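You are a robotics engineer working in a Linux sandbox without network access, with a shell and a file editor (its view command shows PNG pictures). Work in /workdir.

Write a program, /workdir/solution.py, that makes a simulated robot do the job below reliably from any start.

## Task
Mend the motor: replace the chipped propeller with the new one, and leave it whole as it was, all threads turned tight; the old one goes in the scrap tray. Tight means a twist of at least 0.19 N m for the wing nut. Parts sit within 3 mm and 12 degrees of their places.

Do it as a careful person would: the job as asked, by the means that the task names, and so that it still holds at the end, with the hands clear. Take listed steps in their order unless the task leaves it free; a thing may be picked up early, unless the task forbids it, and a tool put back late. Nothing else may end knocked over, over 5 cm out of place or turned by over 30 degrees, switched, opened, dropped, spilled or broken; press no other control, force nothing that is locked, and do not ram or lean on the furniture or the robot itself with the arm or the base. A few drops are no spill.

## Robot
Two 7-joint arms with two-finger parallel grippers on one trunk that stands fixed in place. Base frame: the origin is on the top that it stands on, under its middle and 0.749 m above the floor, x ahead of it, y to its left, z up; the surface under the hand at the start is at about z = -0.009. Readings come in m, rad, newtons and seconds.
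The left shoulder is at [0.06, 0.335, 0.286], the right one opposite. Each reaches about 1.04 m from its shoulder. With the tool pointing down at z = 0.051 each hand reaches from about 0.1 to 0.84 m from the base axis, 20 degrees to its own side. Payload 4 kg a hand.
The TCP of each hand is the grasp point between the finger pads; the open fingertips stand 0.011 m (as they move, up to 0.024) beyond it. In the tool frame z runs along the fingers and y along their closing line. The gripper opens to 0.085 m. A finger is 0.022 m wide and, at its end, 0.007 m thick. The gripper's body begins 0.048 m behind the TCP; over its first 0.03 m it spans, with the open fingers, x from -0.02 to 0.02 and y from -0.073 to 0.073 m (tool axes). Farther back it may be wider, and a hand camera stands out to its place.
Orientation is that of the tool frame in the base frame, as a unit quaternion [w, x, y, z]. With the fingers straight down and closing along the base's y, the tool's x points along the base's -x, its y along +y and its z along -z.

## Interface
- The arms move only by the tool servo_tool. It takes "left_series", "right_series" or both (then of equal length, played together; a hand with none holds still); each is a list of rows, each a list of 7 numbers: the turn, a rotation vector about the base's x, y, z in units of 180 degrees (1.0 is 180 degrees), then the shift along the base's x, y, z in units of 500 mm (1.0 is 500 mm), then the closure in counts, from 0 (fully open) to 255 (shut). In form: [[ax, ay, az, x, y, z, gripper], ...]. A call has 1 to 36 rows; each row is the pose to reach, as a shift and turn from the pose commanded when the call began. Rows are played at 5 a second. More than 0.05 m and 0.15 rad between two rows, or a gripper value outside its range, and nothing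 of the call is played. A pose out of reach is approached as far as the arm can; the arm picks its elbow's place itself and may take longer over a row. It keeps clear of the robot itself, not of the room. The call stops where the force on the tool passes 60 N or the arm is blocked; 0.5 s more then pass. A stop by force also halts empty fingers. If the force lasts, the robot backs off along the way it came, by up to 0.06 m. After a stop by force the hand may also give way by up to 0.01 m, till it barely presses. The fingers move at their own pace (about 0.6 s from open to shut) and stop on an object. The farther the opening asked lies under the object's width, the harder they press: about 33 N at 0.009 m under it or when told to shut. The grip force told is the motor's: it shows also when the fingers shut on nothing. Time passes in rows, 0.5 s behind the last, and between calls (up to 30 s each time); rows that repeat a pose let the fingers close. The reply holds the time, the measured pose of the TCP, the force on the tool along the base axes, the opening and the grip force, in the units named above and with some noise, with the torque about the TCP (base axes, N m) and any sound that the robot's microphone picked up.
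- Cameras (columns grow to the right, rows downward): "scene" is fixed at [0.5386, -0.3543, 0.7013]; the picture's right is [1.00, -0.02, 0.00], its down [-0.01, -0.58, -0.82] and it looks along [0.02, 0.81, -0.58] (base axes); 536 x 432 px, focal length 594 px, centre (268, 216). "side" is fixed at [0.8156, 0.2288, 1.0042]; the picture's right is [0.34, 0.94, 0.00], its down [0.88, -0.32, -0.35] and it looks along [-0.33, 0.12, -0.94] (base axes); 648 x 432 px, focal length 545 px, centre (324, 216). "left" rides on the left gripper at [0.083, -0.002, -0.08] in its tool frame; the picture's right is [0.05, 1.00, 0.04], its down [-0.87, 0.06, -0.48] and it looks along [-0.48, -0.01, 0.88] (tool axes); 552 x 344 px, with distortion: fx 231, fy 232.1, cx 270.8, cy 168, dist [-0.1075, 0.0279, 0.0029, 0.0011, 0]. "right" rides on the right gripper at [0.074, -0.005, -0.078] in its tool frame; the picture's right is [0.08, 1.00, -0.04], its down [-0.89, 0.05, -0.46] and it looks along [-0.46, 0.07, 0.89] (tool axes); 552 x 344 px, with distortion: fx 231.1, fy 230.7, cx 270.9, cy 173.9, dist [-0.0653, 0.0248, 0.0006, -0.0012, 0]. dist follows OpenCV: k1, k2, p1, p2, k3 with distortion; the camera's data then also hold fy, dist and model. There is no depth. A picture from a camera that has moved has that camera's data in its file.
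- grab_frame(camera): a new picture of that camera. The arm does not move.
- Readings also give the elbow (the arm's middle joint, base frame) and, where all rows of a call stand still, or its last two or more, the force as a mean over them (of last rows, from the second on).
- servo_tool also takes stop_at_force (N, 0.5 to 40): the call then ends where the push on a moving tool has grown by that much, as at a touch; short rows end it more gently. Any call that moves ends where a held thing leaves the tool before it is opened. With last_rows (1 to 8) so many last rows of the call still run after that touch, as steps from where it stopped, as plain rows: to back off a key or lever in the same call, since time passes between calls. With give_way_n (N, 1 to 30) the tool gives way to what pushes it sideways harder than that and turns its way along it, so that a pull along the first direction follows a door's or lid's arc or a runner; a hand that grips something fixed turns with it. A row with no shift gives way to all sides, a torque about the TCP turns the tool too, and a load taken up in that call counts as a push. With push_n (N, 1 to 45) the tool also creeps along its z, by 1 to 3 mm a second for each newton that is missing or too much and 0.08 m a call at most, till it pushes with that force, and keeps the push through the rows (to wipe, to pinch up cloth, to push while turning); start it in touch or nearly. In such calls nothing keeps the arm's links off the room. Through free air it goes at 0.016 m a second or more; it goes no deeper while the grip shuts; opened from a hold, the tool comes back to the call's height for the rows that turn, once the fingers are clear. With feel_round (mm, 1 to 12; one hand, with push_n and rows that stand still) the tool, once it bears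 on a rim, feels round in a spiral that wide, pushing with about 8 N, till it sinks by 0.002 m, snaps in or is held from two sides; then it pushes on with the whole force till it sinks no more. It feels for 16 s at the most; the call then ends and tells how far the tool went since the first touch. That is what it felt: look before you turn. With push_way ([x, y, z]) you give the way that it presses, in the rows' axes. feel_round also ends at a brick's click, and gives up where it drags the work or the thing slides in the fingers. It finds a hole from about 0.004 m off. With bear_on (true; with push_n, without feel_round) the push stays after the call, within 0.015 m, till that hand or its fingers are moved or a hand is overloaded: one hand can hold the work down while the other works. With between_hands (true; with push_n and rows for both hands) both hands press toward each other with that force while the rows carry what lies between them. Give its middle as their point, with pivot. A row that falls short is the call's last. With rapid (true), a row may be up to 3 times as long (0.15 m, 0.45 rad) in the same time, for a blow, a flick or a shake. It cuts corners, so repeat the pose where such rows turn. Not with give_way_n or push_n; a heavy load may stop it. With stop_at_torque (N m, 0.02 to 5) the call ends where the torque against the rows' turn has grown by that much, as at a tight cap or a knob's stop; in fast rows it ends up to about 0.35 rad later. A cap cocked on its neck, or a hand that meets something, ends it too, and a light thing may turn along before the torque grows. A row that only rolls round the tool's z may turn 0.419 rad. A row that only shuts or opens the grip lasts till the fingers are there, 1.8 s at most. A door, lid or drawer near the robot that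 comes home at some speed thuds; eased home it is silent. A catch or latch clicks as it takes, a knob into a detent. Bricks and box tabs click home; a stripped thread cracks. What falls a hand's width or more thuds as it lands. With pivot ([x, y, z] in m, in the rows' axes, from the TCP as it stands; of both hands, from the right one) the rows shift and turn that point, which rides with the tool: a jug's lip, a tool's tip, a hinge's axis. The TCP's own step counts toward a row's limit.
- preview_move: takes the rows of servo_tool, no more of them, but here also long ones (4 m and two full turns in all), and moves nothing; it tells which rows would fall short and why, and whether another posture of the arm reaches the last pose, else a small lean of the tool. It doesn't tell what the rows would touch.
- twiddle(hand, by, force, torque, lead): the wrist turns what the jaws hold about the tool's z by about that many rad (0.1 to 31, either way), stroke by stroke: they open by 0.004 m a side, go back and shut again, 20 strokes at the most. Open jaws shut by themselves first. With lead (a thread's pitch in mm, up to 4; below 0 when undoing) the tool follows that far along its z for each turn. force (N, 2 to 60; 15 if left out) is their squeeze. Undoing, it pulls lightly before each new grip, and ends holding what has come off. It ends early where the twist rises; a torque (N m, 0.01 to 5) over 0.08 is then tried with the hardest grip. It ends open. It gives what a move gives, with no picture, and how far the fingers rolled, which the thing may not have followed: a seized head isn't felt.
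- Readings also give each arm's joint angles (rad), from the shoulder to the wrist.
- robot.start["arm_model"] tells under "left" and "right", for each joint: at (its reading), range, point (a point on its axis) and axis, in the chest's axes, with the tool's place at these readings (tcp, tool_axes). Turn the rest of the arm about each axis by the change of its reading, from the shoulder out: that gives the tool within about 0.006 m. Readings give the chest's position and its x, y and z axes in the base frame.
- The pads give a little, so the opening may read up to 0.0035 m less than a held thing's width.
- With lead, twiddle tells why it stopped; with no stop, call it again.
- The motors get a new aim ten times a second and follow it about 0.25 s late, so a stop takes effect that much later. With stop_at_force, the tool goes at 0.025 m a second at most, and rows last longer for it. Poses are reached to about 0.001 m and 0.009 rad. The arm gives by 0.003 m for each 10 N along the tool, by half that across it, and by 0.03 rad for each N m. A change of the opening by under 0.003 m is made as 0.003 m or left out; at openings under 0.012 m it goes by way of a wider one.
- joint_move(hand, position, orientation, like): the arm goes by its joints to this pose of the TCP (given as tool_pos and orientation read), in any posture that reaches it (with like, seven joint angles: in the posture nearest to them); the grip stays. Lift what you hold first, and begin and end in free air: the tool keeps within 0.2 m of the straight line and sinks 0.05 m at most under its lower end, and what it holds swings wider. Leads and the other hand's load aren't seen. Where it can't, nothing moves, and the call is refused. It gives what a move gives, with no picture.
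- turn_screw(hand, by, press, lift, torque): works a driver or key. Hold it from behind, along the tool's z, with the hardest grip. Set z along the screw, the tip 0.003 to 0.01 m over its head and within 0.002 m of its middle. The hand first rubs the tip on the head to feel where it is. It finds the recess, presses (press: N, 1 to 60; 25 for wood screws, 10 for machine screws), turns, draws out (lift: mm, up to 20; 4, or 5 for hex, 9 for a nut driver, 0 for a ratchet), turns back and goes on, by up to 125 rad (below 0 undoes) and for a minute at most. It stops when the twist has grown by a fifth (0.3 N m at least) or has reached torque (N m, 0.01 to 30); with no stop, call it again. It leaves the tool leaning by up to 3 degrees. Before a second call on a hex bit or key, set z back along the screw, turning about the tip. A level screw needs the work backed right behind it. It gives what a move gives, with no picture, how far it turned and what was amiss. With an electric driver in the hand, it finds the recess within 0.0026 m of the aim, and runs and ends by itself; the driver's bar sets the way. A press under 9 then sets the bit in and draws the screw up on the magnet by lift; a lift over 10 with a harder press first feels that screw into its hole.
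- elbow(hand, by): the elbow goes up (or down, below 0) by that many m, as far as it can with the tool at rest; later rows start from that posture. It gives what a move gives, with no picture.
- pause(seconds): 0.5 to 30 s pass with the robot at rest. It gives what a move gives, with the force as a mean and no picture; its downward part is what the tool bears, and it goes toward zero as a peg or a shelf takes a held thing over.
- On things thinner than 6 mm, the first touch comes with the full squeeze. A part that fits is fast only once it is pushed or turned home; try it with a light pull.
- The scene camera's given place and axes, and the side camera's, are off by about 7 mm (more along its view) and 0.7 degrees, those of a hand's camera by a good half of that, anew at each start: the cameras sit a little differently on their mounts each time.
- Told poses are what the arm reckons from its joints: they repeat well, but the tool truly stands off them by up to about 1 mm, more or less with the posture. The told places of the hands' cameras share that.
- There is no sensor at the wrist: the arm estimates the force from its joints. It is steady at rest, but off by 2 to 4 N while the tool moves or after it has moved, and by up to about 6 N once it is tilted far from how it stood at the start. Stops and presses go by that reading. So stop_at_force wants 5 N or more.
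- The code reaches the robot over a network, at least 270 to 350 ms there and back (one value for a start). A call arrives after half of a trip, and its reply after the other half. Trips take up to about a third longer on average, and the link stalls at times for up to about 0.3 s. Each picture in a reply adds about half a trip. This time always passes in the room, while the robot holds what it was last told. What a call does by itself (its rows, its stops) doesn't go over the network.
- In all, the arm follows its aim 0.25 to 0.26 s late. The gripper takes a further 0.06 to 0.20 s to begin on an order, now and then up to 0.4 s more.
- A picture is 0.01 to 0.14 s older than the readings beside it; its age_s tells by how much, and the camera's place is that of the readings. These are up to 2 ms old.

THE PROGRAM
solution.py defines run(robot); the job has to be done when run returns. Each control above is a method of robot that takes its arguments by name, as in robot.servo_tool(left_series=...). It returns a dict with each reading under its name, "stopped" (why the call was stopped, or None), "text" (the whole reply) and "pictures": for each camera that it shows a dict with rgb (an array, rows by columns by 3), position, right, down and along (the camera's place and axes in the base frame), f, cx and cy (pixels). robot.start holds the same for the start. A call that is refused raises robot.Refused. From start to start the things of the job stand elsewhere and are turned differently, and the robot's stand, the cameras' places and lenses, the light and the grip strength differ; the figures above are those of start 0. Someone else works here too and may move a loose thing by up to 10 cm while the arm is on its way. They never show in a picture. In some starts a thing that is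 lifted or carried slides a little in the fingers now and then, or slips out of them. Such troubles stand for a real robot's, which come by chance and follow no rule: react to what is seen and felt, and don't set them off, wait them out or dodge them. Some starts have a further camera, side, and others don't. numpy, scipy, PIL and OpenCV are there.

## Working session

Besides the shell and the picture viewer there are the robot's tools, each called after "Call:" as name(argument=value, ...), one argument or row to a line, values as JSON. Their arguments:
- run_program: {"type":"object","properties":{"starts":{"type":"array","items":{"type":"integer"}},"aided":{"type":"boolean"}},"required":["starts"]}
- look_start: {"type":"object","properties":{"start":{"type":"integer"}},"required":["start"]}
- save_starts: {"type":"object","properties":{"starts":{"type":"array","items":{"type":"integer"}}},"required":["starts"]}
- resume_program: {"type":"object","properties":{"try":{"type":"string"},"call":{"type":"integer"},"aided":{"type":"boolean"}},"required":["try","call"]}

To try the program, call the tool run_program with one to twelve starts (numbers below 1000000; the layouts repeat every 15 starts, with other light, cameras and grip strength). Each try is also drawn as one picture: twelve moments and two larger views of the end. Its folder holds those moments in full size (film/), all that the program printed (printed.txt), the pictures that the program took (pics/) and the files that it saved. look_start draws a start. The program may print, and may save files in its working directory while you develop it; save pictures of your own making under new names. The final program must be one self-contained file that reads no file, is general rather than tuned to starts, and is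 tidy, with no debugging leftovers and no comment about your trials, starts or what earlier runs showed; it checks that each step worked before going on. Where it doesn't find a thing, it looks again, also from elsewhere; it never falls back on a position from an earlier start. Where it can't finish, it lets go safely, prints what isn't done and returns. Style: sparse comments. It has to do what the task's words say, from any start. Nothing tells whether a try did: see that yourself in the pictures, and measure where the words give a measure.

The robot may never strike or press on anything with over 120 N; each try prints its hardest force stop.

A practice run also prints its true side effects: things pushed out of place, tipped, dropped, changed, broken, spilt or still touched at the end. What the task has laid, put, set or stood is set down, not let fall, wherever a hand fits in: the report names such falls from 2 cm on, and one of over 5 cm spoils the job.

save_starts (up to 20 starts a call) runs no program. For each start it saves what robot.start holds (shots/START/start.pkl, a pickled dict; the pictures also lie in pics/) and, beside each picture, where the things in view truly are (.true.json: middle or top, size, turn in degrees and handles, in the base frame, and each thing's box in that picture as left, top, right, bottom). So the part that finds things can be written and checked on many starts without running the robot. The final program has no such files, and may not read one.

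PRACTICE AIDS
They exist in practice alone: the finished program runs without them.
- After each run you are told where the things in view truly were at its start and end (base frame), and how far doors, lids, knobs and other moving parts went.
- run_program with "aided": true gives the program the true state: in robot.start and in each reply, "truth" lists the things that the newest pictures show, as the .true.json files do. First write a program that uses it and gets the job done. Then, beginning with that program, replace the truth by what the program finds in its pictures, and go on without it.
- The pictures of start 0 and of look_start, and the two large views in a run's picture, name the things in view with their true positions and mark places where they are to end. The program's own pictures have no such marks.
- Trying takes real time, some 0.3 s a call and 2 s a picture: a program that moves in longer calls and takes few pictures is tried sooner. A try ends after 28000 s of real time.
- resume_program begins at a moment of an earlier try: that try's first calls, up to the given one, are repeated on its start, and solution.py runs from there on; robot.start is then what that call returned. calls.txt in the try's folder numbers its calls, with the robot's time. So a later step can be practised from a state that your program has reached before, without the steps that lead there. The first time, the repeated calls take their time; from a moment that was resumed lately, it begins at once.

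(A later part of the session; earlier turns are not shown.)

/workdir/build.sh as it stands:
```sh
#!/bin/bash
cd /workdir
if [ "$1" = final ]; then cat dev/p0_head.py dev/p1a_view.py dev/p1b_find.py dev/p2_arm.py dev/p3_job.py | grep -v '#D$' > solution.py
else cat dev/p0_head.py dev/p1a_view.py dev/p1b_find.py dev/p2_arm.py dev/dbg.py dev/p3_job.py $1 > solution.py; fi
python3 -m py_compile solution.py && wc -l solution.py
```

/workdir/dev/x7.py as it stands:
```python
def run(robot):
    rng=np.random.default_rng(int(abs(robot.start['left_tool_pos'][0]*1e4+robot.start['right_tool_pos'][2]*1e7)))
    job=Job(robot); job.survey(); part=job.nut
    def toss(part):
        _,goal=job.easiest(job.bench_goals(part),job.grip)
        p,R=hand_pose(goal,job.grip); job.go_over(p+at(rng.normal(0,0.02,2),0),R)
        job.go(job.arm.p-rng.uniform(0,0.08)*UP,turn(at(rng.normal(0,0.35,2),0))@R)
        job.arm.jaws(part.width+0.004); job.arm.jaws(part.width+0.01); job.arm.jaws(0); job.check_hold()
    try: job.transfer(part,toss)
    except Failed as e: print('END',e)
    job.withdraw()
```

```bash
cd /workdir && cat dev/p3_job.py
```

```text
class Part:
    """A loose part: its width in the fingers, its middle's depth beyond the TCP, the hand's yaws on it."""

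    def __init__(self, name, shape, width, depth, sides, seat):
        self.name, self.shape, self.width, self.depth, self.sides = name, shape, width, depth, np.radians(sides)
        self.half, self.radius = shape.height / 2, np.hypot(*shape.points.T[:2]).max()
        self.seat = seat + self.half
        self.pose = None

    @property
    def on_side(self):
        return self.shape is not PROPELLER and 0.6 < tilt_of(self.pose) < 2.9

    @property
    def levelled(self):
        """Its pose as the fingers will make it: they roll a part on its side until it is level."""
        p, R, _ = self.pose
        return Pose(p, R @ rz(bearing(R[2]) - PI / 2) if self.on_side else R)

    def stand(self, R):
        """How high its middle is over what it rests on."""
        return -np.min(self.shape.points @ R[2])

    def settled(self, pose):
        """The pose that it rocks into when it is let go leaning on an edge."""
        p, R, _ = pose
        flat = Pose(at(p - 1.2 * self.half * R[:, 2], p[2] - self.stand(R) + self.half), swing(R[:, 2], UP) @ R)
        return flat if tilt_of(pose) < 0.6 else pose

    def across(self, R):
        """Its width between the fingers when it is turned by R in the tool frame."""
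        x, y, _ = R @ self.shape.points.T
        return np.ptp(y[np.abs(x) < 0.015])

    def fits_in(self, grip):
        """Whether it can be put on the shaft in a grip; a propeller may need turning over first."""
        askew = np.arccos(np.clip(abs(grip.R[2, 2]) if self.shape is PROPELLER else -grip.R[2, 2], -1, 1))
        firm = grip.p[2] < self.depth + 0.004 and self.across(grip.R) > self.width - 0.005
        return firm and askew < (0.04 if self.shape is NUT else 0.5)


CARRY = 0.182
ALL_ROUND = np.arange(12) * PI / 6
EITHER_WAY = [rz(yaw) @ face for yaw in (0, PI) for face in turns_of(1, [0, PI])]
SIDES_ON_SIDE = [turn(way * PI / 2 * np.eye(3)[axis]) for way in (-1, 1) for axis in (0, 2)]
BY_BLADE = turn([PI / 2 + 0.27, 0, 0]) @ turn([0, -PI / 2, 0])
# Knuckles, wrist and camera in the tool frame, and the room that they sweep on the way in.
HAND = np.array([box((-0.02, 0.02), (-0.073, 0.073), (-0.08, -0.045)),
                 box((-0.042, 0.042), (-0.047, 0.047), (-0.33, -0.08)),
                 box((0.055, 0.105), (-0.024, 0.024), (-0.095, -0.068))])
SWEPT = box((-0.045, 0.105), (-0.05, 0.05), (-0.06, -0.13, -0.2, -0.27, -0.35))
# Points on the motor, with the blades along x: its leg, clamp, board, fin, body, blades and shaft.
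LEG = box((-0.011, 0.011), (0.06, 0.075), (0.048,))
MOTOR = np.vstack([LEG, box(np.linspace(-0.04, 0.04, 7), (0.087, 0.113), (0.035, 0.065)),
                   box((-0.062, 0.062), np.linspace(-0.061, 0.125, 20), (0.009,)),
                   box(np.linspace(-0.052, 0.052, 11), (-0.061, 0.125), (0.009,)),
                   box((0,), np.linspace(-0.085, -0.045, 5), (0.025, 0.04, 0.057)),
                   ring(0.036, 0.03, 20), ring(0.036, 0.06, 20),
                   box(np.linspace(-0.095, 0.095, 14), (-0.02, 0.02), (0.09,)), [SHAFT_END * UP]])


def hand_pose(pose, grip):
    """The TCP's pose for a part's pose; grip is the part's pose in the tool frame."""
    R = pose.R @ grip.R.T
    return pose.p - R @ grip.p, R


def gap(boxes, points):
    """The least distance from some points to some boxes."""
    return np.maximum(boxes[:, :1] - points, points - boxes[:, -1:]).max(2).min()


def finger_gap(width, points):
    """The least distance from some points in the tool frame to the fingers at an opening."""
    half, tip = width / 2, tip_length(width)
    return gap(np.array([[(-0.011, half, -0.045), (0.011, half + 0.007, tip)],
                         [(-0.015, half + 0.004, -0.045), (0.015, half + 0.026, tip - 0.022)]]),
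               np.column_stack([np.abs(points[:, :2]), points[:, 2]]))


def grip_on(pose, p, R):
    return Pose((pose.p - p) @ R, R.T @ pose.R)


class Job:
    def __init__(self, robot):
        self.robot = robot
        self.arms = [Arm(robot, side) for side in ("left", "right")]
        self.arm, self.helper = self.arms
        self.fix = np.zeros(6)
        self.nut = Part("wing nut", NUT, 0.044, 0.017, [0, 90, 180, 270], NUT_SEAT)
        self.washer = Part("washer", WASHER, 0.028, 0.0215, np.arange(0, 360, 30), WASHER_SEAT)
        self.old = Part("chipped propeller", PROPELLER, 0.052, 0.011, [-15, 15, 165, 195], PROPELLER_SEAT)
        self.new = Part("new propeller", PROPELLER, 0.052, 0.011, [-15, 15, 165, 195], PROPELLER_SEAT)
        self.held = self.grip = self.girth = self.tray = None
        self.grid, self.clutter = np.zeros((1, 1, 3)), np.zeros((1, 1))

    # Seeing

    def look(self):
        arm = self.arm
        reply = self.robot.grab_frame(camera=arm.side)
        shot(self, reply)  #D
        return View(reply["pictures"][arm.side], self.fix, finger_boxes(arm.p, arm.R, arm.opening))

    def look_past(self):
        """A picture in which whatever the hand holds is masked."""
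        view = self.look()
        if self.held:
            held, shape = self.held_pose(), self.held.shape
            view.fingers += [held.p + 1.1 * shape.points[piece] @ held.R.T for piece in shape.pieces]
        return view

    def look_from(self, p, roll):
        self.arm.move(p, tool(self.arm.mid_yaw(p) + roll), rest=2)
        self.check_hold()
        return self.look_past()

    def choose_arm(self, p):
        """Work with the arm that is nearer to p, and take the other out of its way."""
        self.arm, self.helper = sorted(self.arms, key=lambda arm: span(arm.shoulder, p))
        self.helper.step_aside()
        self.arm.hang_over(p)

    def likely_places(self):
        hands = {arm.side: finger_boxes(arm.p, arm.R, arm.opening) for arm in self.arms}
        yield from motor_places([View(picture, fingers=hands.get(camera, ()))
                                 for camera, picture in self.robot.start["pictures"].items()])[:3]
        for angle in (0.6, 1.1, 0.1, -0.6, -1.1):
            p = at(0.58 * heading(angle), 0.4)
            self.choose_arm(p)
            yield from motor_places([self.look_from(p, roll) for roll in (-PI / 2, PI / 2)])[:2]

    def find_motor(self):
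        """Pictures of the motor from all round, with the rough poses of its nut and propeller."""
        for near in self.likely_places():
            if min(span(arm.shoulder, near) for arm in self.arms) > 0.68:
                continue
            self.choose_arm(near)
            way = 1 if self.arm.roll_now() > 0 else -1
            views = [self.look_from(at(near, 0.315), way * roll) for roll in (2.1, 0, -2.1)]
            found = next(filter(None, (motor_in(view, near) for view in views)), None)
            if found:
                p = found[0].p
                outward = heading(bearing(p - self.arm.shoulder))
                for roll, aside in ((-PI / 2, 0.05), (-PI / 2, 0), (0, 0), (PI / 2, 0), (PI / 2, 0.05)):
                    views.append(self.look_from(p + aside * outward + (0.052 + 0.6 * aside) * UP, way * roll))
                return (views, *found)
        raise Failed("the motor is nowhere in sight")

    def survey(self):
        views, nut, old = self.find_motor()
        arm = self.arm
        fix, nut = calibrate(views, nut, 0.01)
        saw('cal0', 'wing nut', nut)  #D

        # The fingertips on the wings give the height, which the pictures leave open.
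        arm.move(nut.p + 0.05 * UP, tool(self.wing_yaw(nut, PI / 4)), width=0.028)
        arm.move(nut.p + 0.016 * UP, speed=0.008, rest=0, stop_at_force=6)
        show(arm, 'touch %s' % arm.read('joint angles'))  #D
        rise = arm.p[2] - tip_length(arm.opening) - self.nut.half - nut.p[2]
        if not arm.reply["stopped"] or rise > 0.02:
            raise Failed("the wing nut is not where it was seen")
        arm.move(arm.p + 0.02 * UP)
        self.fix, nut = calibrate(views, Pose(nut.p + rise * UP, nut.R), 1e-4,
                                  fix + np.r_[views[0].axes[2] * rise, 0, 0, 0])
        self.nut.pose = nut
        self.old.pose = old = fit(PROPELLER, views, Pose(nut.p - 0.0375 * UP, old.R), ON_SHAFT)
        self.bench = old.p[2] - self.old.seat
        self.shaft = at(nut.p, self.bench)
        self.motor = Pose(self.shaft, min((old.R, old.R @ rz(PI)), key=lambda R: sum(
            view.sample(view.project(self.shaft + LEG @ R.T)).sum() for view in views[:3])))
        self.obstacles = self.shaft + MOTOR @ self.motor.R.T
        log('motor yaw', np.degrees(yaw_of(self.motor)).round())  #D
        self.washer.pose = self.shaft_goals(self.washer)[0]
        self.slant = arm.slant(self.shaft + (self.nut.seat + self.nut.depth) * UP)
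        saw('cal', 'wing nut', nut); saw('cal', 'chipped propeller', old); log('bench', self.bench, 'fix', self.fix.round(4), 'slant', np.degrees(turn_vector(self.slant)).round(1))  #D

        self.tray = self.tray_in(views[:3]) or self.search(self.tray_in, self.shaft, "scrap tray")
        self.new.pose = self.part_in(self.new, views[:3])
        if not self.new.pose:
            self.find(self.new)
        saw('cal', 'scrap tray', self.tray); saw('cal', 'new propeller', self.new.pose)  #D
        self.map_bench(views[:3])

    def tray_in(self, views):
        """The scrap tray, if the pictures show it; once known, it is sought only near where it was."""
        z, known = self.bench + 0.02, self.tray
        turns = [known.R @ rz(angle) for angle in np.linspace(-0.7, 0.7, 21)] if known else turns_of(45)
        peaks = [peak for view in views for peak in outline_peaks(TRAY, view, at(view.eye, z), 0.42, 0.004, turns, 2)]
        guesses = [Pose(at(peak.p, z - 0.009), peak.R) for peak in peaks]
        if known:
            guesses = [known] + [guess for guess in guesses if span(guess.p, known.p) < 0.12]
        tray = best_fit(TRAY, views, guesses, LEVEL)
        saw('tray_in', 'scrap tray', tray)  #D
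        return tray if tray.score > (0.2 if known else 0.38) else None

    def part_in(self, part, views):
        """The pose of a part, lying about in any way or back on the shaft, if the pictures show it."""
        z = self.bench + part.half + 0.003
        other = {self.old: self.new, self.new: self.old}.get(part)
        guesses = [Pose(view.on_level(view.project(guess.p), z + up), guess.R)
                   for view in views for guess in sightings(part.shape, view, z) for up in (0, 0.014)]
        guesses = [guess for guess in guesses if not other or span(guess.p, other.pose.p) > 0.04]
        poses = [self.at_rest(part, best_fit(part.shape, views, group, LOOSE))
                 for group in ([g for g in guesses if is_flat(g)], [g for g in guesses if not is_flat(g)])]
        if part.pose and span(part.pose.p, self.shaft) < 0.02:
            poses.append(self.on_shaft(part, views, turns_of(20), part.seat + np.array([0, 0.008])))
        for pose in poses: saw('part_in', part.name, pose)  #D
        return max((pose for pose in poses if pose.score > self.proof_needed(part, pose)),
                   key=lambda pose: pose.score - self.proof_needed(part, pose), default=None)

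    def proof_needed(self, part, pose):
        """The score that a sighting must have; much else looks like a washer, above all like one on its rim."""
        proof = 0.45 if part.shape is PROPELLER else 0.55
        if part is self.washer and not is_flat(pose):
            proof = 0.63 if abs(self.aloft(part, pose)) < 0.004 else 0.73
        return proof + 0.1 * (self.clutter[self.cells(pose.p)] > 0.03)

    def ground(self, p):
        """The height of what is under a place: the bench, the tray's floor or the motor's board."""
        on_board = footprint(p - 0.032 * self.motor.R[:, 1], self.motor, 0.062, 0.093)
        return self.bench + 0.0035 * footprint(p, self.tray, 0.06, 0.12) + 0.012 * on_board

    def aloft(self, part, pose):
        return pose.p[2] - part.stand(pose.R) - self.ground(pose.p)

    def at_rest(self, part, pose):
        """Take a pose that is all but flat as flat, and one that is all but on the ground as on it."""
        p, R, score = pose
        if part.radius * np.hypot(*R[:2, 2]) < 0.0035:
            pose = Pose(p, swing(R[:, 2], np.sign(R[2, 2]) * UP) @ R, score)
        aloft = self.aloft(part, pose)
        resting = aloft < 0.005 if is_flat(pose) else abs(aloft) < 0.004 and part.shape is not PROPELLER
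        return Pose(p - resting * aloft * UP, pose.R, score)

    def search(self, finder, near, name):
        """Look all round from over a place and from beside it, until the finder has something."""
        arm = self.arm
        for p in at(near, self.bench) + np.vstack([0.22 * UP, 0.33 * UP, ring(0.2, 0.33, 4)]):
            if arm.room(p, DOWN) > 0.01 and not self.overhang(p + ring(0.06, 0, 8)):
                arm.move(at(arm.p, max(arm.p[2], p[2])))
                way = 1 if arm.roll_now() > 0 else -1
                found = finder([self.look_from(p, way * roll) for roll in (2.1, 0, -2.1)])
                if found:
                    arm.move(at(found.p, p[2]))
                    return found
        raise Failed(f"the {name} is nowhere in sight")

    def find(self, part):
        self.rise()
        self.arm.jaws(0.085)
        near = part.pose.p if part.pose else self.shaft
        part.pose = self.search(lambda views: self.part_in(part, views), near, part.name)

    def map_bench(self, views):
        """Note for each cell round the motor how far it lies inside the bare bench, and among unknown things."""
        plans = [view.plan(self.shaft, 0.45, CELL) for view in views]
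        self.grid = grid = plans[0][2]
        sample = footprint(grid, self.new.pose, 0.12, 0.08)
        bare, blocked = np.zeros_like(sample), np.zeros_like(sample)
        for image, valid, _ in sorted(plans, key=lambda plan: -np.sum(plan[1] & sample)):
            if np.sum(valid & sample) > 50:
                cells = bare_bench(image, valid & sample)
                bare, blocked = bare | valid & cells, blocked | valid & ~cells
                sample = bare & ~blocked
        free = ndimage.binary_opening(bare & ~blocked & ~footprint(grid, self.tray, 0.07, 0.13), iterations=2)
        labels, _ = ndimage.label(free)
        away = np.linalg.norm(grid - self.shaft, axis=2)
        free &= np.isin(labels, labels[(away < 0.11) | footprint(grid, self.new.pose, 0.08, 0.06)])
        known = (away < 0.15) | footprint(grid, self.tray, 0.1, 0.16) | footprint(grid, self.new.pose, 0.13, 0.06)
        self.free, self.clutter = depth_in(free), depth_in(~(free | known))

    def cells(self, points):
        cells = np.round((points - self.grid[0, 0])[..., :2] / CELL).astype(int)
        return tuple(np.clip(cells, 0, len(self.grid) - 1).T)

    def overhang(self, points):
        """How far some points reach in among the unknown things, which may be tall."""
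        heights = points[:, 2] - self.bench
        depths = self.clutter[self.cells(points)] + 0.015 - 0.35 * heights
< truncated lines 282-521 >
...grip(part, goals)
        p, R = hand_pose(part.pose, grip)
        self.go_over(p, R, width=part.width + 0.022)
        self.go(p + 0.025 * UP, R, speed=0.08)
        self.arm.settle(p + 0.025 * UP, R, 0.001)
        self.go(p, R, speed=0.02, stop_at_force=8)
        if self.arm.p[2] > p[2] + 0.002 or not self.close_on(part, grip):
            raise Lost
        self.draw_up(p, R)

    def set_down(self, goal, within):
        """Lower the held part into a pose until it bears; False if it does not bear close to it."""
        self.go(*hand_pose(Pose(goal.p + 0.035 * UP, goal.R), self.grip), speed=0.12)
        self.regard()
        p, R = hand_pose(goal, self.grip)
        self.go(p + 0.03 * UP, R, speed=0.05)
        if self.lower(p - 0.01 * UP, R) and self.arm.p[2] < p[2] + within:
            self.let_go()
        self.rise()
        return not self.held

    def bench_goals(self, part):
        """Poses for a part on the bare bench near the motor, within easy reach and clear of the other things."""
        def distance(p):
            return np.linalg.norm((self.grid - p)[..., :2], axis=2)

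        clear = self.free
        for other in {self.nut, self.washer, self.old, self.new} - {part}:
            clear = np.minimum(clear, distance(other.pose.p) - max(other.radius, 0.03))
        away, out = distance(self.shaft), distance(self.arm.shoulder)
        cost = np.where((away > 0.13) & (out > 0.28) & (out < 0.66) & (clear > max(part.radius, 0.025)),
                        away + 0.3 * np.abs(self.grid[..., 1]) - 5 * np.minimum(clear, 0.06), np.inf)
        if np.isinf(cost.min()):
            raise Failed("there is no free place on the bench")
        spot = self.grid[np.unravel_index(np.argmin(cost), cost.shape)]
        # On its side, its top has to point where the hand can lean to stand it up.
        best = sorted(ALL_ROUND, key=lambda way: self.strain(spot + 0.022 * UP, tool(way, 0.7)))[:3]
        turns = [rz(way) @ turn([0, tilt, 0]) @ rz(spin) for tilt, ways in ((PI / 2, best), (0.45, ALL_ROUND))
                 for way in ways for spin in (-PI / 2, PI / 2)]
        turns += [rz(yaw) @ face for yaw in ALL_ROUND for face in turns_of(1, [0, PI])]
        return [Pose(spot + part.stand(R) * UP, R) for R in turns]

    def looks_bare(self, spot):
        image, valid, _ = self.look_past().plan(spot, 0.025, CELL)
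        valid = ndimage.binary_erosion(valid, iterations=2, border_value=1)
        log('spot', spot.round(3), 'clear', self.free[self.cells(spot)], 'valid', valid.mean(), valid.any() and np.mean(valid & ~bare_bench(image, valid)))  #D
        return not valid.any() or np.mean(valid & ~bare_bench(image, valid)) < 0.1

    def park(self, part):
        for _ in range(5):
            _, goal = self.easiest(self.bench_goals(part), self.grip)
            spot = at(goal.p, self.bench)
            self.go_over(*hand_pose(goal, self.grip))
            if self.looks_bare(spot) and self.set_down(goal, 0.01):
                part.pose = part.settled(goal)
                return
            self.free = np.minimum(self.free, np.linalg.norm(self.grid - spot, axis=2) - 0.03)
        raise Failed(f"the {part.name} could not be set down")

    # The steps of the job

    def transfer(self, part, put, goals=()):
        """Take a part and put it somewhere; look for it and begin again if it does not end there."""
        keep(self, put.__name__.strip("<>") + '_' + part.name)  #D
        for _ in range(6):
            with suppress(Lost):
                log('== take', part.name)  #D
                if not self.is_mounted(part):
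                    (self.pick_up if put in (self.park, self.scrap) else self.fetch)(part, goals)
                elif part is self.nut:
                    self.undo_nut()
                else:
                    self.pull_off(part, goals)
                log('== put', part.name)  #D
                put(part)
                if self.still_there(part):
                    return
            print(f"The {part.name} is not where it should be; looking for it.")
            keep(self, 'drop%d' % self.arm.reply['time'])  #D
            self.find(part)
        raise Failed(f"the {part.name} keeps getting away")

    def tray_goals(self):
        p = at(self.tray.p, self.ground(self.tray.p) + self.old.half)
        return [Pose(p, self.tray.R @ rz(PI / 2) @ R) for R in EITHER_WAY]

    def shaft_goals(self, part):
        yaws = yaw_of(self.motor) + (np.array([0, PI]) if part.shape is PROPELLER else ALL_ROUND)
        return [Pose(self.shaft + part.seat * UP, rz(yaw)) for yaw in yaws]

    def scrap(self, part):
        for _ in range(4):
            _, goal = self.easiest(self.tray_goals(), self.grip)
            self.go_over(*hand_pose(goal, self.grip))
            tray = fit(TRAY, [self.look_past()], self.tray, LEVEL)
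            saw('tray', 'scrap tray', tray)  #D
            if tray.score > 0.18 and span(tray.p, self.tray.p) < 0.01 and self.set_down(goal, 0.005):
                part.pose = goal
                return
            self.tray = self.search(self.tray_in, self.tray.p, "scrap tray")
        raise Failed("the chipped propeller could not be set down in the tray")

    def onto_shaft(self, goal):
        """Bring the held part down over the shaft's end; returns the hand's pose for the goal, and if it is on."""
        arm, part = self.arm, self.held
        self.go_over(*hand_pose(goal, self.grip))
        self.regard()
        p, R = hand_pose(goal, self.grip)
        end = p[2] + SHAFT_END + part.half - part.seat
        entered = end - (0.001 if part is self.nut else 0.0035)
        self.go(at(p, end + 0.008), R, speed=0.04)
        arm.settle(at(p, end + 0.008), R)
        self.lower(p - 0.006 * UP, R)
        log('past end', part.name, round((end - arm.p[2]) * 1e3, 1))  #D
        if arm.p[2] > entered:
            self.work_round(p, R, -0.002, 0.0012)
            self.lower(p - 0.006 * UP, R)
        if arm.p[2] > entered:
            arm.play([arm.aim] * 3, push_n=10, feel_round=5, push_way=[0, 0, -1])
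            show(self.arm, 'FEEL')  #D
            p = at(arm.p, p[2]) if arm.p[2] < entered else p
            self.lower(p - 0.006 * UP, R)
        return p, R, arm.p[2] < entered

    def mount(self, part):
        """Slide the held part down to its seat; if it will not go, set it aside to be gripped afresh."""
        _, goal = self.easiest(self.shaft_goals(part), self.grip)
        p, R, entered = self.onto_shaft(goal)
        for attempt in range(6 * entered):
            held = self.held_pose()
            felt = held.p[2] - goal.p[2]
            if felt < 0.012:
                seen = self.on_shaft(part, [self.look()], [rz(yaw_of(held))], [part.seat + felt / 2])
                saw('mounted', part.name, seen); log('over seat', round((seen.p[2] - goal.p[2]) * 1e3, 1), round((held.p[2] - goal.p[2]) * 1e3, 1))  #D
                if seen.p[2] - goal.p[2] < (0.003 if felt < 0.002 else 0.002):
                    part.pose = goal
                    self.let_go()
                    return self.rise()
            on_pin = felt < 0.012 and part is self.new
            self.work_round(p, R, -0.0025, 0.001 + 0.0002 * attempt, 0.08 * attempt * on_pin)
            self.lower(p - 0.006 * UP, R, 7 + 3 * attempt)
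        self.draw_up(p, R)
        self.park(part)
        raise Lost

    def wing_yaw(self, nut, roll):
        """The hand's yaw for gripping the nut by its wing tips, as near to a roll of the wrist as may be."""
        wanted = self.arm.mid_yaw(nut.p) + roll
        return wanted + wrap(yaw_of(nut) + PI / 2 - wanted, PI)

    def grip_wings(self, roll):
        """Take the nut on the shaft by its wing tips."""
        nut, grip = self.nut, Pose(self.nut.depth * UP, tool(PI / 2).T)
        for _ in range(3):
            pose = Pose(at(self.shaft, nut.pose.p[2]), self.slant @ rz(self.wing_yaw(nut.pose, roll) - PI / 2))
            p, R = hand_pose(pose, grip)
            if np.linalg.norm(self.arm.p - p) > 0.006:
                self.go_over(p, R, width=nut.width + 0.018)
                self.go(p, R, speed=0.025, stop_at_force=8)
            else:
                self.arm.spin(p, R)
            self.arm.settle(p, R, 0.001)
            if self.close_on(nut, grip):
                nut.pose = pose
                return
            self.rise()
            self.see_nut()
        raise Failed("the wing nut cannot be gripped")

    def see_nut(self):
        """Check on the nut on the shaft; returns how far it stands over its seat."""
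        nut = self.nut
        for _ in range(2):
            seen = self.on_shaft(nut, [self.look()], rz(yaw_of(nut.pose)) @ turns_of(6), [nut.pose.p[2] - self.bench])
            saw('nut', 'wing nut', seen); log('   height', round((nut.pose.p[2] - self.bench - nut.seat) * 1e3, 1), 'seen', round((seen.p[2] - self.bench - nut.seat) * 1e3, 1))  #D
            if seen.score > 0.4:
                nut.pose = Pose((nut.pose.p + seen.p) / 2, seen.R)
                return nut.pose.p[2] - self.bench - nut.seat
            self.rise()
        raise Lost

    def turn_nut(self, angle, step, **options):
        """Turn the held nut about the shaft, following its thread; True if the turn was stopped."""
        p, R = self.nut.pose[:2]
        angles = np.linspace(0, angle, int(np.ceil(abs(angle) / step)) + 1)[1:]
        stopped = self.arm.play([hand_pose(Pose(p + PITCH * a / (2 * PI) * UP, R @ rz(a)), self.grip)
                                 for a in [*angles, angle]], **options)
        show(self.arm, 'turned')  #D
        if stopped:
            angle += wrap(yaw_of(self.held_pose()) - bearing((R @ rz(angle))[:, 0]) + angle / 2) - angle / 2
        self.nut.pose = Pose(p + PITCH * angle / (2 * PI) * UP, R @ rz(angle))
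        return bool(stopped)

    def nut_is_fast(self):
        """Try the held nut with a light pull."""
        p, R = hand_pose(self.nut.pose, self.grip)
        z = self.arm.p[2]
        self.go(at(p, z + 0.0035), R, speed=0.01)
        log('   pulled', round((self.arm.p[2] - z) * 1e3, 1))  #D
        if self.arm.p[2] > z + 0.0007:
            return False
        self.go(at(p, z), R, speed=0.04, rest=0)
        return True

    def undo_nut(self):
        height = self.nut.pose.p[2] - self.bench - self.nut.seat
        for _ in range(24):
            self.grip_wings(-1.0)
            self.turn_nut(PI / 2 - self.arm.roll_now(), 0.38)
            if height > 0.005 and not self.nut_is_fast():
                return self.draw_up(*self.arm.aim)
            self.let_go()
            height = self.see_nut()
        raise Failed("the wing nut does not come off")

    def start_nut(self, nut):
        """Set the held nut on the shaft, its wings along the blades, and turn it until the thread holds it."""
        yaw = self.wing_yaw(self.motor, 1.1)
        for attempt in range(5):
            R = self.slant @ rz(bearing((tool(yaw) @ self.grip.R)[:, 0]))
            self.onto_shaft(Pose(self.shaft + nut.seat * UP, R))
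            nut.pose = Pose(self.shaft if attempt % 2 == 0 else self.held_pose().p, R)
            stroke = -2.4 - self.arm.roll_now()
            for _ in range(2):
                nut.pose = Pose(at(nut.pose.p, self.held_pose().p[2] - 0.002), nut.pose.R)
                self.turn_nut(stroke / 2, 0.14, stop_at_torque=0.45)
            if self.nut_is_fast():
                nut.pose = Pose(at(self.shaft, self.held_pose().p[2]), nut.pose.R)
                return self.let_go()
            yaw = self.arm.mid_yaw(self.shaft) + 2.4
        raise Failed("the wing nut does not take the thread")

    def let_go_of_twist(self):
        """The twist that the hand had on the nut, from what is lost of it on letting go."""
        before = self.arm.read("moment")[2]
        self.let_go()
        log('   twist', round(before - self.arm.read("moment")[2], 2))  #D
        return before - self.arm.read("moment")[2]

    def screw_on(self, nut):
        """Run the nut down by half turns, then tighten it in small steps until it no longer follows."""
        self.start_nut(nut)
        twist, height = 0.0, self.see_nut()
        for _ in range(40):
            snug, before = twist > 0.16, yaw_of(nut.pose)
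            step, torque = (0.1, 0.27) if height < 0.0025 else (0.38, 0.45)
            self.grip_wings(max(self.arm.roll_now(), -0.5) if snug else 1.0)
            if snug or self.turn_nut(-PI / 2 - self.arm.roll_now(), step, stop_at_torque=torque):
                self.turn_nut(-0.1, 0.035)
            twist, height = self.let_go_of_twist(), self.see_nut()
            if snug and twist > 0.33 and height < 0.0025 and wrap(before - yaw_of(nut.pose), PI) < 0.05:
                print(f"The wing nut stands against a twist of {twist:.2f} N m.")
                return self.rise()
        raise Failed("the wing nut does not get tight")

    def check_tray(self):
        self.go(at(self.old.pose.p, self.bench + 0.25))
        if not self.still_there(self.old):
            self.find(self.old)
            self.tray = self.search(self.tray_in, self.tray.p, "scrap tray")
        if not footprint(self.old.pose.p, self.tray, 0.035, 0.04):
            self.transfer(self.old, self.scrap, self.tray_goals())

    def withdraw(self):
        """Leave the work with an empty hand; what it holds is set down, or left on the shaft if it sticks there."""
        arm = self.arm
        with suppress(Failed, self.robot.Refused):
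            if self.held and not self.go(at(arm.p, self.bench + CARRY), speed=0.025, stop_at_force=10):
                self.park(self.held)
        with suppress(self.robot.Refused):
            if self.held:
                arm.move(at(arm.p, self.bench), speed=0.02, stop_at_force=7)
                self.let_go()
            arm.move(at(arm.p, max(arm.p[2], 0.3)), speed=0.05)

    def steps(self):
        nut, washer, old, new = self.nut, self.washer, self.old, self.new
        return [("find the motor", self.survey),
                ("take off the wing nut", lambda: self.transfer(nut, self.park)),
                ("take off the washer", lambda: self.transfer(washer, self.park)),
                ("scrap the chipped propeller", lambda: self.transfer(old, self.scrap, self.tray_goals())),
                ("fit the new propeller", lambda: self.transfer(new, self.mount, self.shaft_goals(new))),
                ("fit the washer", lambda: self.transfer(washer, self.mount, self.shaft_goals(washer))),
                ("screw the wing nut tight", lambda: self.transfer(nut, self.screw_on)),
                ("check the scrap tray", self.check_tray)]


def run(robot):
    job = Job(robot)
    steps = job.steps()
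    try:
        while steps:
            steps[0][1]()
            steps.pop(0)
        print("The propeller is replaced and the wing nut is tight.")
    except Exception as error:
        print(f"Stopped: {error}. Not done: {', '.join(name for name, _ in steps)}.")
    job.withdraw()
```

```bash
cd /workdir && ./build.sh dev/x7.py && sed -n 282,521p dev/p3_job.py
```

```text
1505 solution.py
        return np.max(depths[heights < 0.28], initial=0)

    def on_shaft(self, part, views, turns, heights):
        """The pose of a part that sits on the shaft at about one of some heights."""
        return best_fit(part.shape, views, [Pose(self.shaft + z * UP, R) for z in heights for R in turns], ON_SHAFT)

    # Gripping and carrying

    def strain(self, p, R):
        """How awkward a pose of the hand is: for the joints, and for keeping off the things about."""
        roll = abs(self.arm.roll(p, bearing(R[:, 1]) - PI / 2))
        lean = np.arccos(np.clip(-R[2, 2], -1, 1))
        clearance = min(gap(HAND, (self.obstacles - p) @ R), p[2] + np.min(HAND @ R[2]) - self.bench)
        overhang = self.overhang(p + SWEPT @ R.T)
        return (200 * max(0, 0.008 - self.arm.room(p, R)) + 0.05 * roll + 10 * max(0, roll - 2.5)
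                + 0.5 * lean * (1 + lean) + 100 * max(0, 0.015 - clearance) + 30 * (overhang + min(overhang, 0.04)))

    def easiest(self, goals, grip):
        """The cost of the goal that is easiest to reach and most upright, and that goal."""
        return min(((self.strain(*hand_pose(goal, grip)) + 1.3 * tilt_of(goal) ** 2, goal) for goal in goals),
                   key=lambda option: option[0], default=(0, None))

    def grip_option(self, part, R, blocked):
        """The cost and the grip for a hand turned by R; blocked tells on which lines the tips met things, how high."""
        pose = part.levelled
        top = pose.p[2] + (0 if part.on_side else part.stand(-pose.R) - 0.0045)
        heights = [z for line, z in blocked if abs(R[:, 1] @ line) > 0.8]
        floor = max([self.bench, pose.p[2] - part.stand(pose.R)] + [z for z in heights if z < top])
        width = part.across(R.T @ pose.R)
        spare = pose.p[2] - floor - 0.001 - tip_droop(R, width)
        grip = Pose(max(0 if part.on_side else part.depth, tip_length(width) + spare / R[2, 2]) * UP, R.T @ pose.R)
        p, _ = hand_pose(pose, grip)
        hindered = (sum(2 if z > floor else 0.5 for z in heights)
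                    + 600 * max(0, 0.004 - finger_gap(width + 0.012, (self.obstacles - p) @ R))
                    + 200 * max(0, 0.008 - self.arm.room(at(p - 0.11 * R[:, 2], self.bench + CARRY), R)))
        unfit = 0.7 * (width < part.width - 0.005) + (not part.fits_in(grip))
        return self.strain(p, R) + 30 * grip.p[2] + hindered + unfit, grip

    def choose_grip(self, part, goals, blocked=()):
        """The way to hold a part that suits both where it is and where it goes."""
        pose, sides = part.levelled, SIDES_ON_SIDE if part.on_side else map(rz, part.sides)
        leans = [lean for lean in np.radians(np.arange(-180, 180, 3))
                 if part.shape is not PROPELLER or abs(np.sin(lean)) < 0.46]
        turns = [pose.R @ side @ tool(0, lean) for side in sides for lean in leans]
        options = [self.grip_option(part, R, blocked) for R in turns if R[2, 2] < -0.45]
        _, grip = min(options, key=lambda option: option[0] + self.easiest(goals, option[1])[0], default=(0, None))
        if not grip or self.arm.room(*hand_pose(pose, grip)) < 0:
            raise Failed(f"the {part.name} lies out of reach")
        return grip

    def check_hold(self):
        arm = self.arm
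        if self.held and (arm.opening < self.girth - 0.008 or "left the tool" in (arm.reply["stopped"] or "")):
            show(self.arm, 'DROPPED')  #D
            self.held.pose = self.held_pose()
            self.let_go()
            raise Lost

    def held_pose(self):
        return Pose(self.arm.p + self.arm.R @ self.grip.p, self.arm.R @ self.grip.R)

    def go(self, p, R=None, **options):
        stopped = self.arm.move(p, R, **options)
        show(self.arm, 'go')  #D
        self.check_hold()
        if self.arm.reply["stopped"] and "stop_at_force" not in options:
            raise Failed(f"the arm was stopped: {stopped}")
        return stopped

    def lower(self, p, R, force=7):
        """Go slowly down toward a pose; True if something was met on the way."""
        return bool(self.go(p, R, speed=0.012, rest=0, stop_at_force=force))

    def rise(self):
        p, top = self.arm.aim[0], self.bench + CARRY
        if p[2] < top - 0.005:
            self.go(at(p, top), speed=0.05 if span(p, self.shaft) < 0.02 else 0.12, rest=0)

    def go_over(self, p, R, width=None):
        """Go at carrying height; where the straight way passes too near the shoulder, by a wider one."""
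        arm = self.arm
        self.rise()
        if not self.held:
            arm.unwind()
        for _ in range(3):
            self.go(at(p, self.bench + CARRY), R, width=width, speed=0.15)
            if span(arm.p, p) < 0.01:
                return
            self.go(arm.p + 0.08 * heading(bearing(arm.p - arm.shoulder)), tool(split(arm.R)[0]))
        raise Failed("the arm cannot reach")

    def close_on(self, part, grip):
        """Shut the fingers; they open again unless they stop at the part's width."""
        self.held, self.grip, self.girth = part, grip, part.across(grip.R)
        self.arm.jaws(0)
        show(self.arm, 'closed')  #D
        if abs(self.arm.opening - self.girth) > 0.0035:
            self.let_go()
        return bool(self.held)

    def let_go(self):
        self.held = None
        self.arm.jaws(self.girth + 0.016)

    def regard(self):
        """See how the held part lies in the fingers now; most likely it has only slid down or turned."""
        self.check_hold()
        arm, shape, held, views = self.arm, self.held.shape, self.held_pose(), [self.look()]
        slid = best_fit(shape, views, [Pose(held.p - drop * UP, held.R @ rz(yaw))
                                       for drop in (0, 0.004) for yaw in (0, -0.13, 0.13)], SLID)
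        tipped = best_fit(shape, views, [Pose(slid.p + x * arm.R[:, 0], turn(tip * arm.R[:, 1]) @ slid.R)
                                         for x in (-0.004, 0, 0.004) for tip in (-0.25, 0, 0.25)], IN_HAND, arm.R)
        seen = tipped if tipped.score > slid.score + 0.1 else slid
        saw('regard', self.held.name, seen); log('   shift', ((seen.p - held.p) @ arm.R * 1e3).round(1), 'turn', np.degrees(turn_vector(seen.R @ held.R.T) @ arm.R).round(1), 'TIPPED' if seen is tipped else '')  #D
        if seen.score > 0.4:
            self.grip = grip_on(seen, arm.p, arm.R)

    def is_mounted(self, part):
        return span(part.pose.p, self.shaft) < 0.004

    def still_there(self, part):
        """Look at a part again; False if it is not where it should be."""
        flat = is_flat(part.pose) and self.aloft(part, part.pose) < 0.001
        slack = ON_SHAFT if self.is_mounted(part) else LEVEL if flat else LOOSE
        pose = self.at_rest(part, fit(part.shape, [self.look()], part.pose, slack))
        saw('again', part.name, pose)  #D
        if pose.score < max(0.35, 0.58 * part.pose.score):
            return False
        part.pose = pose
        return True

    def follow(self, part, grip, R):
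        """The hand's pose on a part after another look at it."""
        was = part.pose
        if not self.still_there(part):
            raise Lost
        if part is not self.washer:
            R = rz(turn_vector(part.pose.R @ was.R.T)[2]) @ R
        return part.pose.p - R @ grip.p, R

    def reach_for(self, part, grip, spare):
        """Bring the fingers round a part and ease them up to it; False if they meet something else."""
        arm, girth = self.arm, part.across(grip.R)
        p, R = hand_pose(part.levelled, grip)
        self.go_over(p - 0.11 * R[:, 2], R, width=girth + spare)
        for back, options in ((0.055, {"speed": 0.12}), (0, {"speed": 0.025, "stop_at_force": 8})):
            p, R = self.follow(part, grip, R)
            stopped = arm.move(p - back * R[:, 2], R, **options)
            show(arm, 'reach')  #D
            if stopped:
                return False
        arm.settle(*self.follow(part, grip, R), 0.0007)
        arm.play([(*arm.aim, girth + slack) for slack in (0.007, 0.0035, 0)])
        show(arm, 'eased')  #D
        if arm.opening > girth + 0.0035:
            arm.jaws(girth + spare)
            return False
        return True

    def pick_up(self, part, goals):
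        """Take a part from where it lies, trying other grips where one is blocked."""
        arm, blocked = self.arm, []
        for _ in range(7):
            if tilt_of(part.pose) > 0.6:
                goals = () if part.shape is PROPELLER else self.bench_goals(part)
            grip = self.choose_grip(part, goals, blocked)
            reached = self.reach_for(part, grip, 0.012 if blocked or span(part.pose.p, self.shaft) < 0.13 else 0.024)
            if reached:
                self.close_on(part, grip)
            blocked.append((arm.R[:, 1], self.bench - 0.01 if reached else arm.tips))
            self.held or log('   BLOCKED at', round((blocked[-1][1] - self.bench) * 1e3, 1))  #D
            self.go(arm.p - 0.055 * arm.R[:, 2], speed=0.12, rest=0)
            if self.held:
                return
            self.find(part)
        raise Failed(f"the {part.name} could not be picked up")

    def turn_over(self, part):
        """Have the other hand take the held propeller by a blade, roll it over and give it back."""
        helper, middle = self.helper, at([0.42, 0], self.bench + 0.38)
        above = at(self.arm.p, middle[2])
        offered = rz(bearing(helper.shoulder - middle)) @ turn([0, -PI / 4, 0])
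        _, pose = self.easiest([Pose(middle, offered @ R) for R in EITHER_WAY], self.grip)
        self.go(above)
        self.go(*hand_pose(pose, self.grip))
        self.regard()
        p, R = hand_pose(pose, self.grip)
        self.go(p, R, speed=0.025)
        pinch, clear = (middle + out * offered[:, 0] for out in (0.078, 0.15))
        try:
            helper.move(clear, offered @ BY_BLADE, width=0.04)
            show(helper, 'helper')  #D
            helper.move(pinch, speed=0.04)
            helper.jaws(0)
            show(helper, 'helper'); self.look()  #D
            if helper.opening < 0.001:
                raise Failed(f"the {part.name} could not be turned over")
            self.let_go()
            self.go(p - 0.06 * R[:, 2])
            helper.spin(pinch, offered @ BY_BLADE @ rz(PI))
            show(helper, 'helper')  #D
            part.pose = pose = Pose(middle, pose.R @ turn([PI, 0, 0]))
            self.go(p, speed=0.025, stop_at_force=10)
            if not self.close_on(part, grip_on(pose, p, R)):
                raise Lost
        finally:
            helper.jaws(0.04)
            helper.move(clear)
            helper.step_aside()
            show(helper, 'helper')  #D
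        self.regard()
        self.go(above, tool(self.arm.mid_yaw(above)))

    def fetch(self, part, goals):
        """Take a part for the shaft; one that is tumbled or hemmed in is first set right on the open bench."""
        for _ in range(6):
            self.pick_up(part, goals)
            if part.fits_in(self.grip):
                return self.turn_over(part) if self.grip.R[2, 2] > 0 else None
            self.park(part)
        raise Failed(f"the {part.name} cannot be set the right way up")

    def work_round(self, p, R, push, radius, twist=0.0):
        """Circle round the line through p with a light push along it, to free a part that catches on the shaft."""
        centre = at(p, self.arm.p[2] + push)
        angles = np.linspace(0, 2 * PI, 25 if twist else 9)
        self.arm.play([(centre + radius * heading(a), rz(twist * np.sin(a)) @ R) for a in angles] + [(centre, R)])
        show(self.arm, 'WORKED')  #D
        self.check_hold()

    def draw_up(self, p, R):
        """Slide the held part up and off the shaft."""
        for attempt in range(8):
            if not self.go(at(p, self.bench + CARRY), R, speed=0.025, stop_at_force=8 + 4 * attempt):
                return
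            self.work_round(p, R, 0.0025, 0.001 + 0.0002 * attempt)
        raise Failed(f"the {self.held.name} does not come off the shaft")

    def pull_off(self, part, goals):
        grip = self.choose_grip(part, goals)
```

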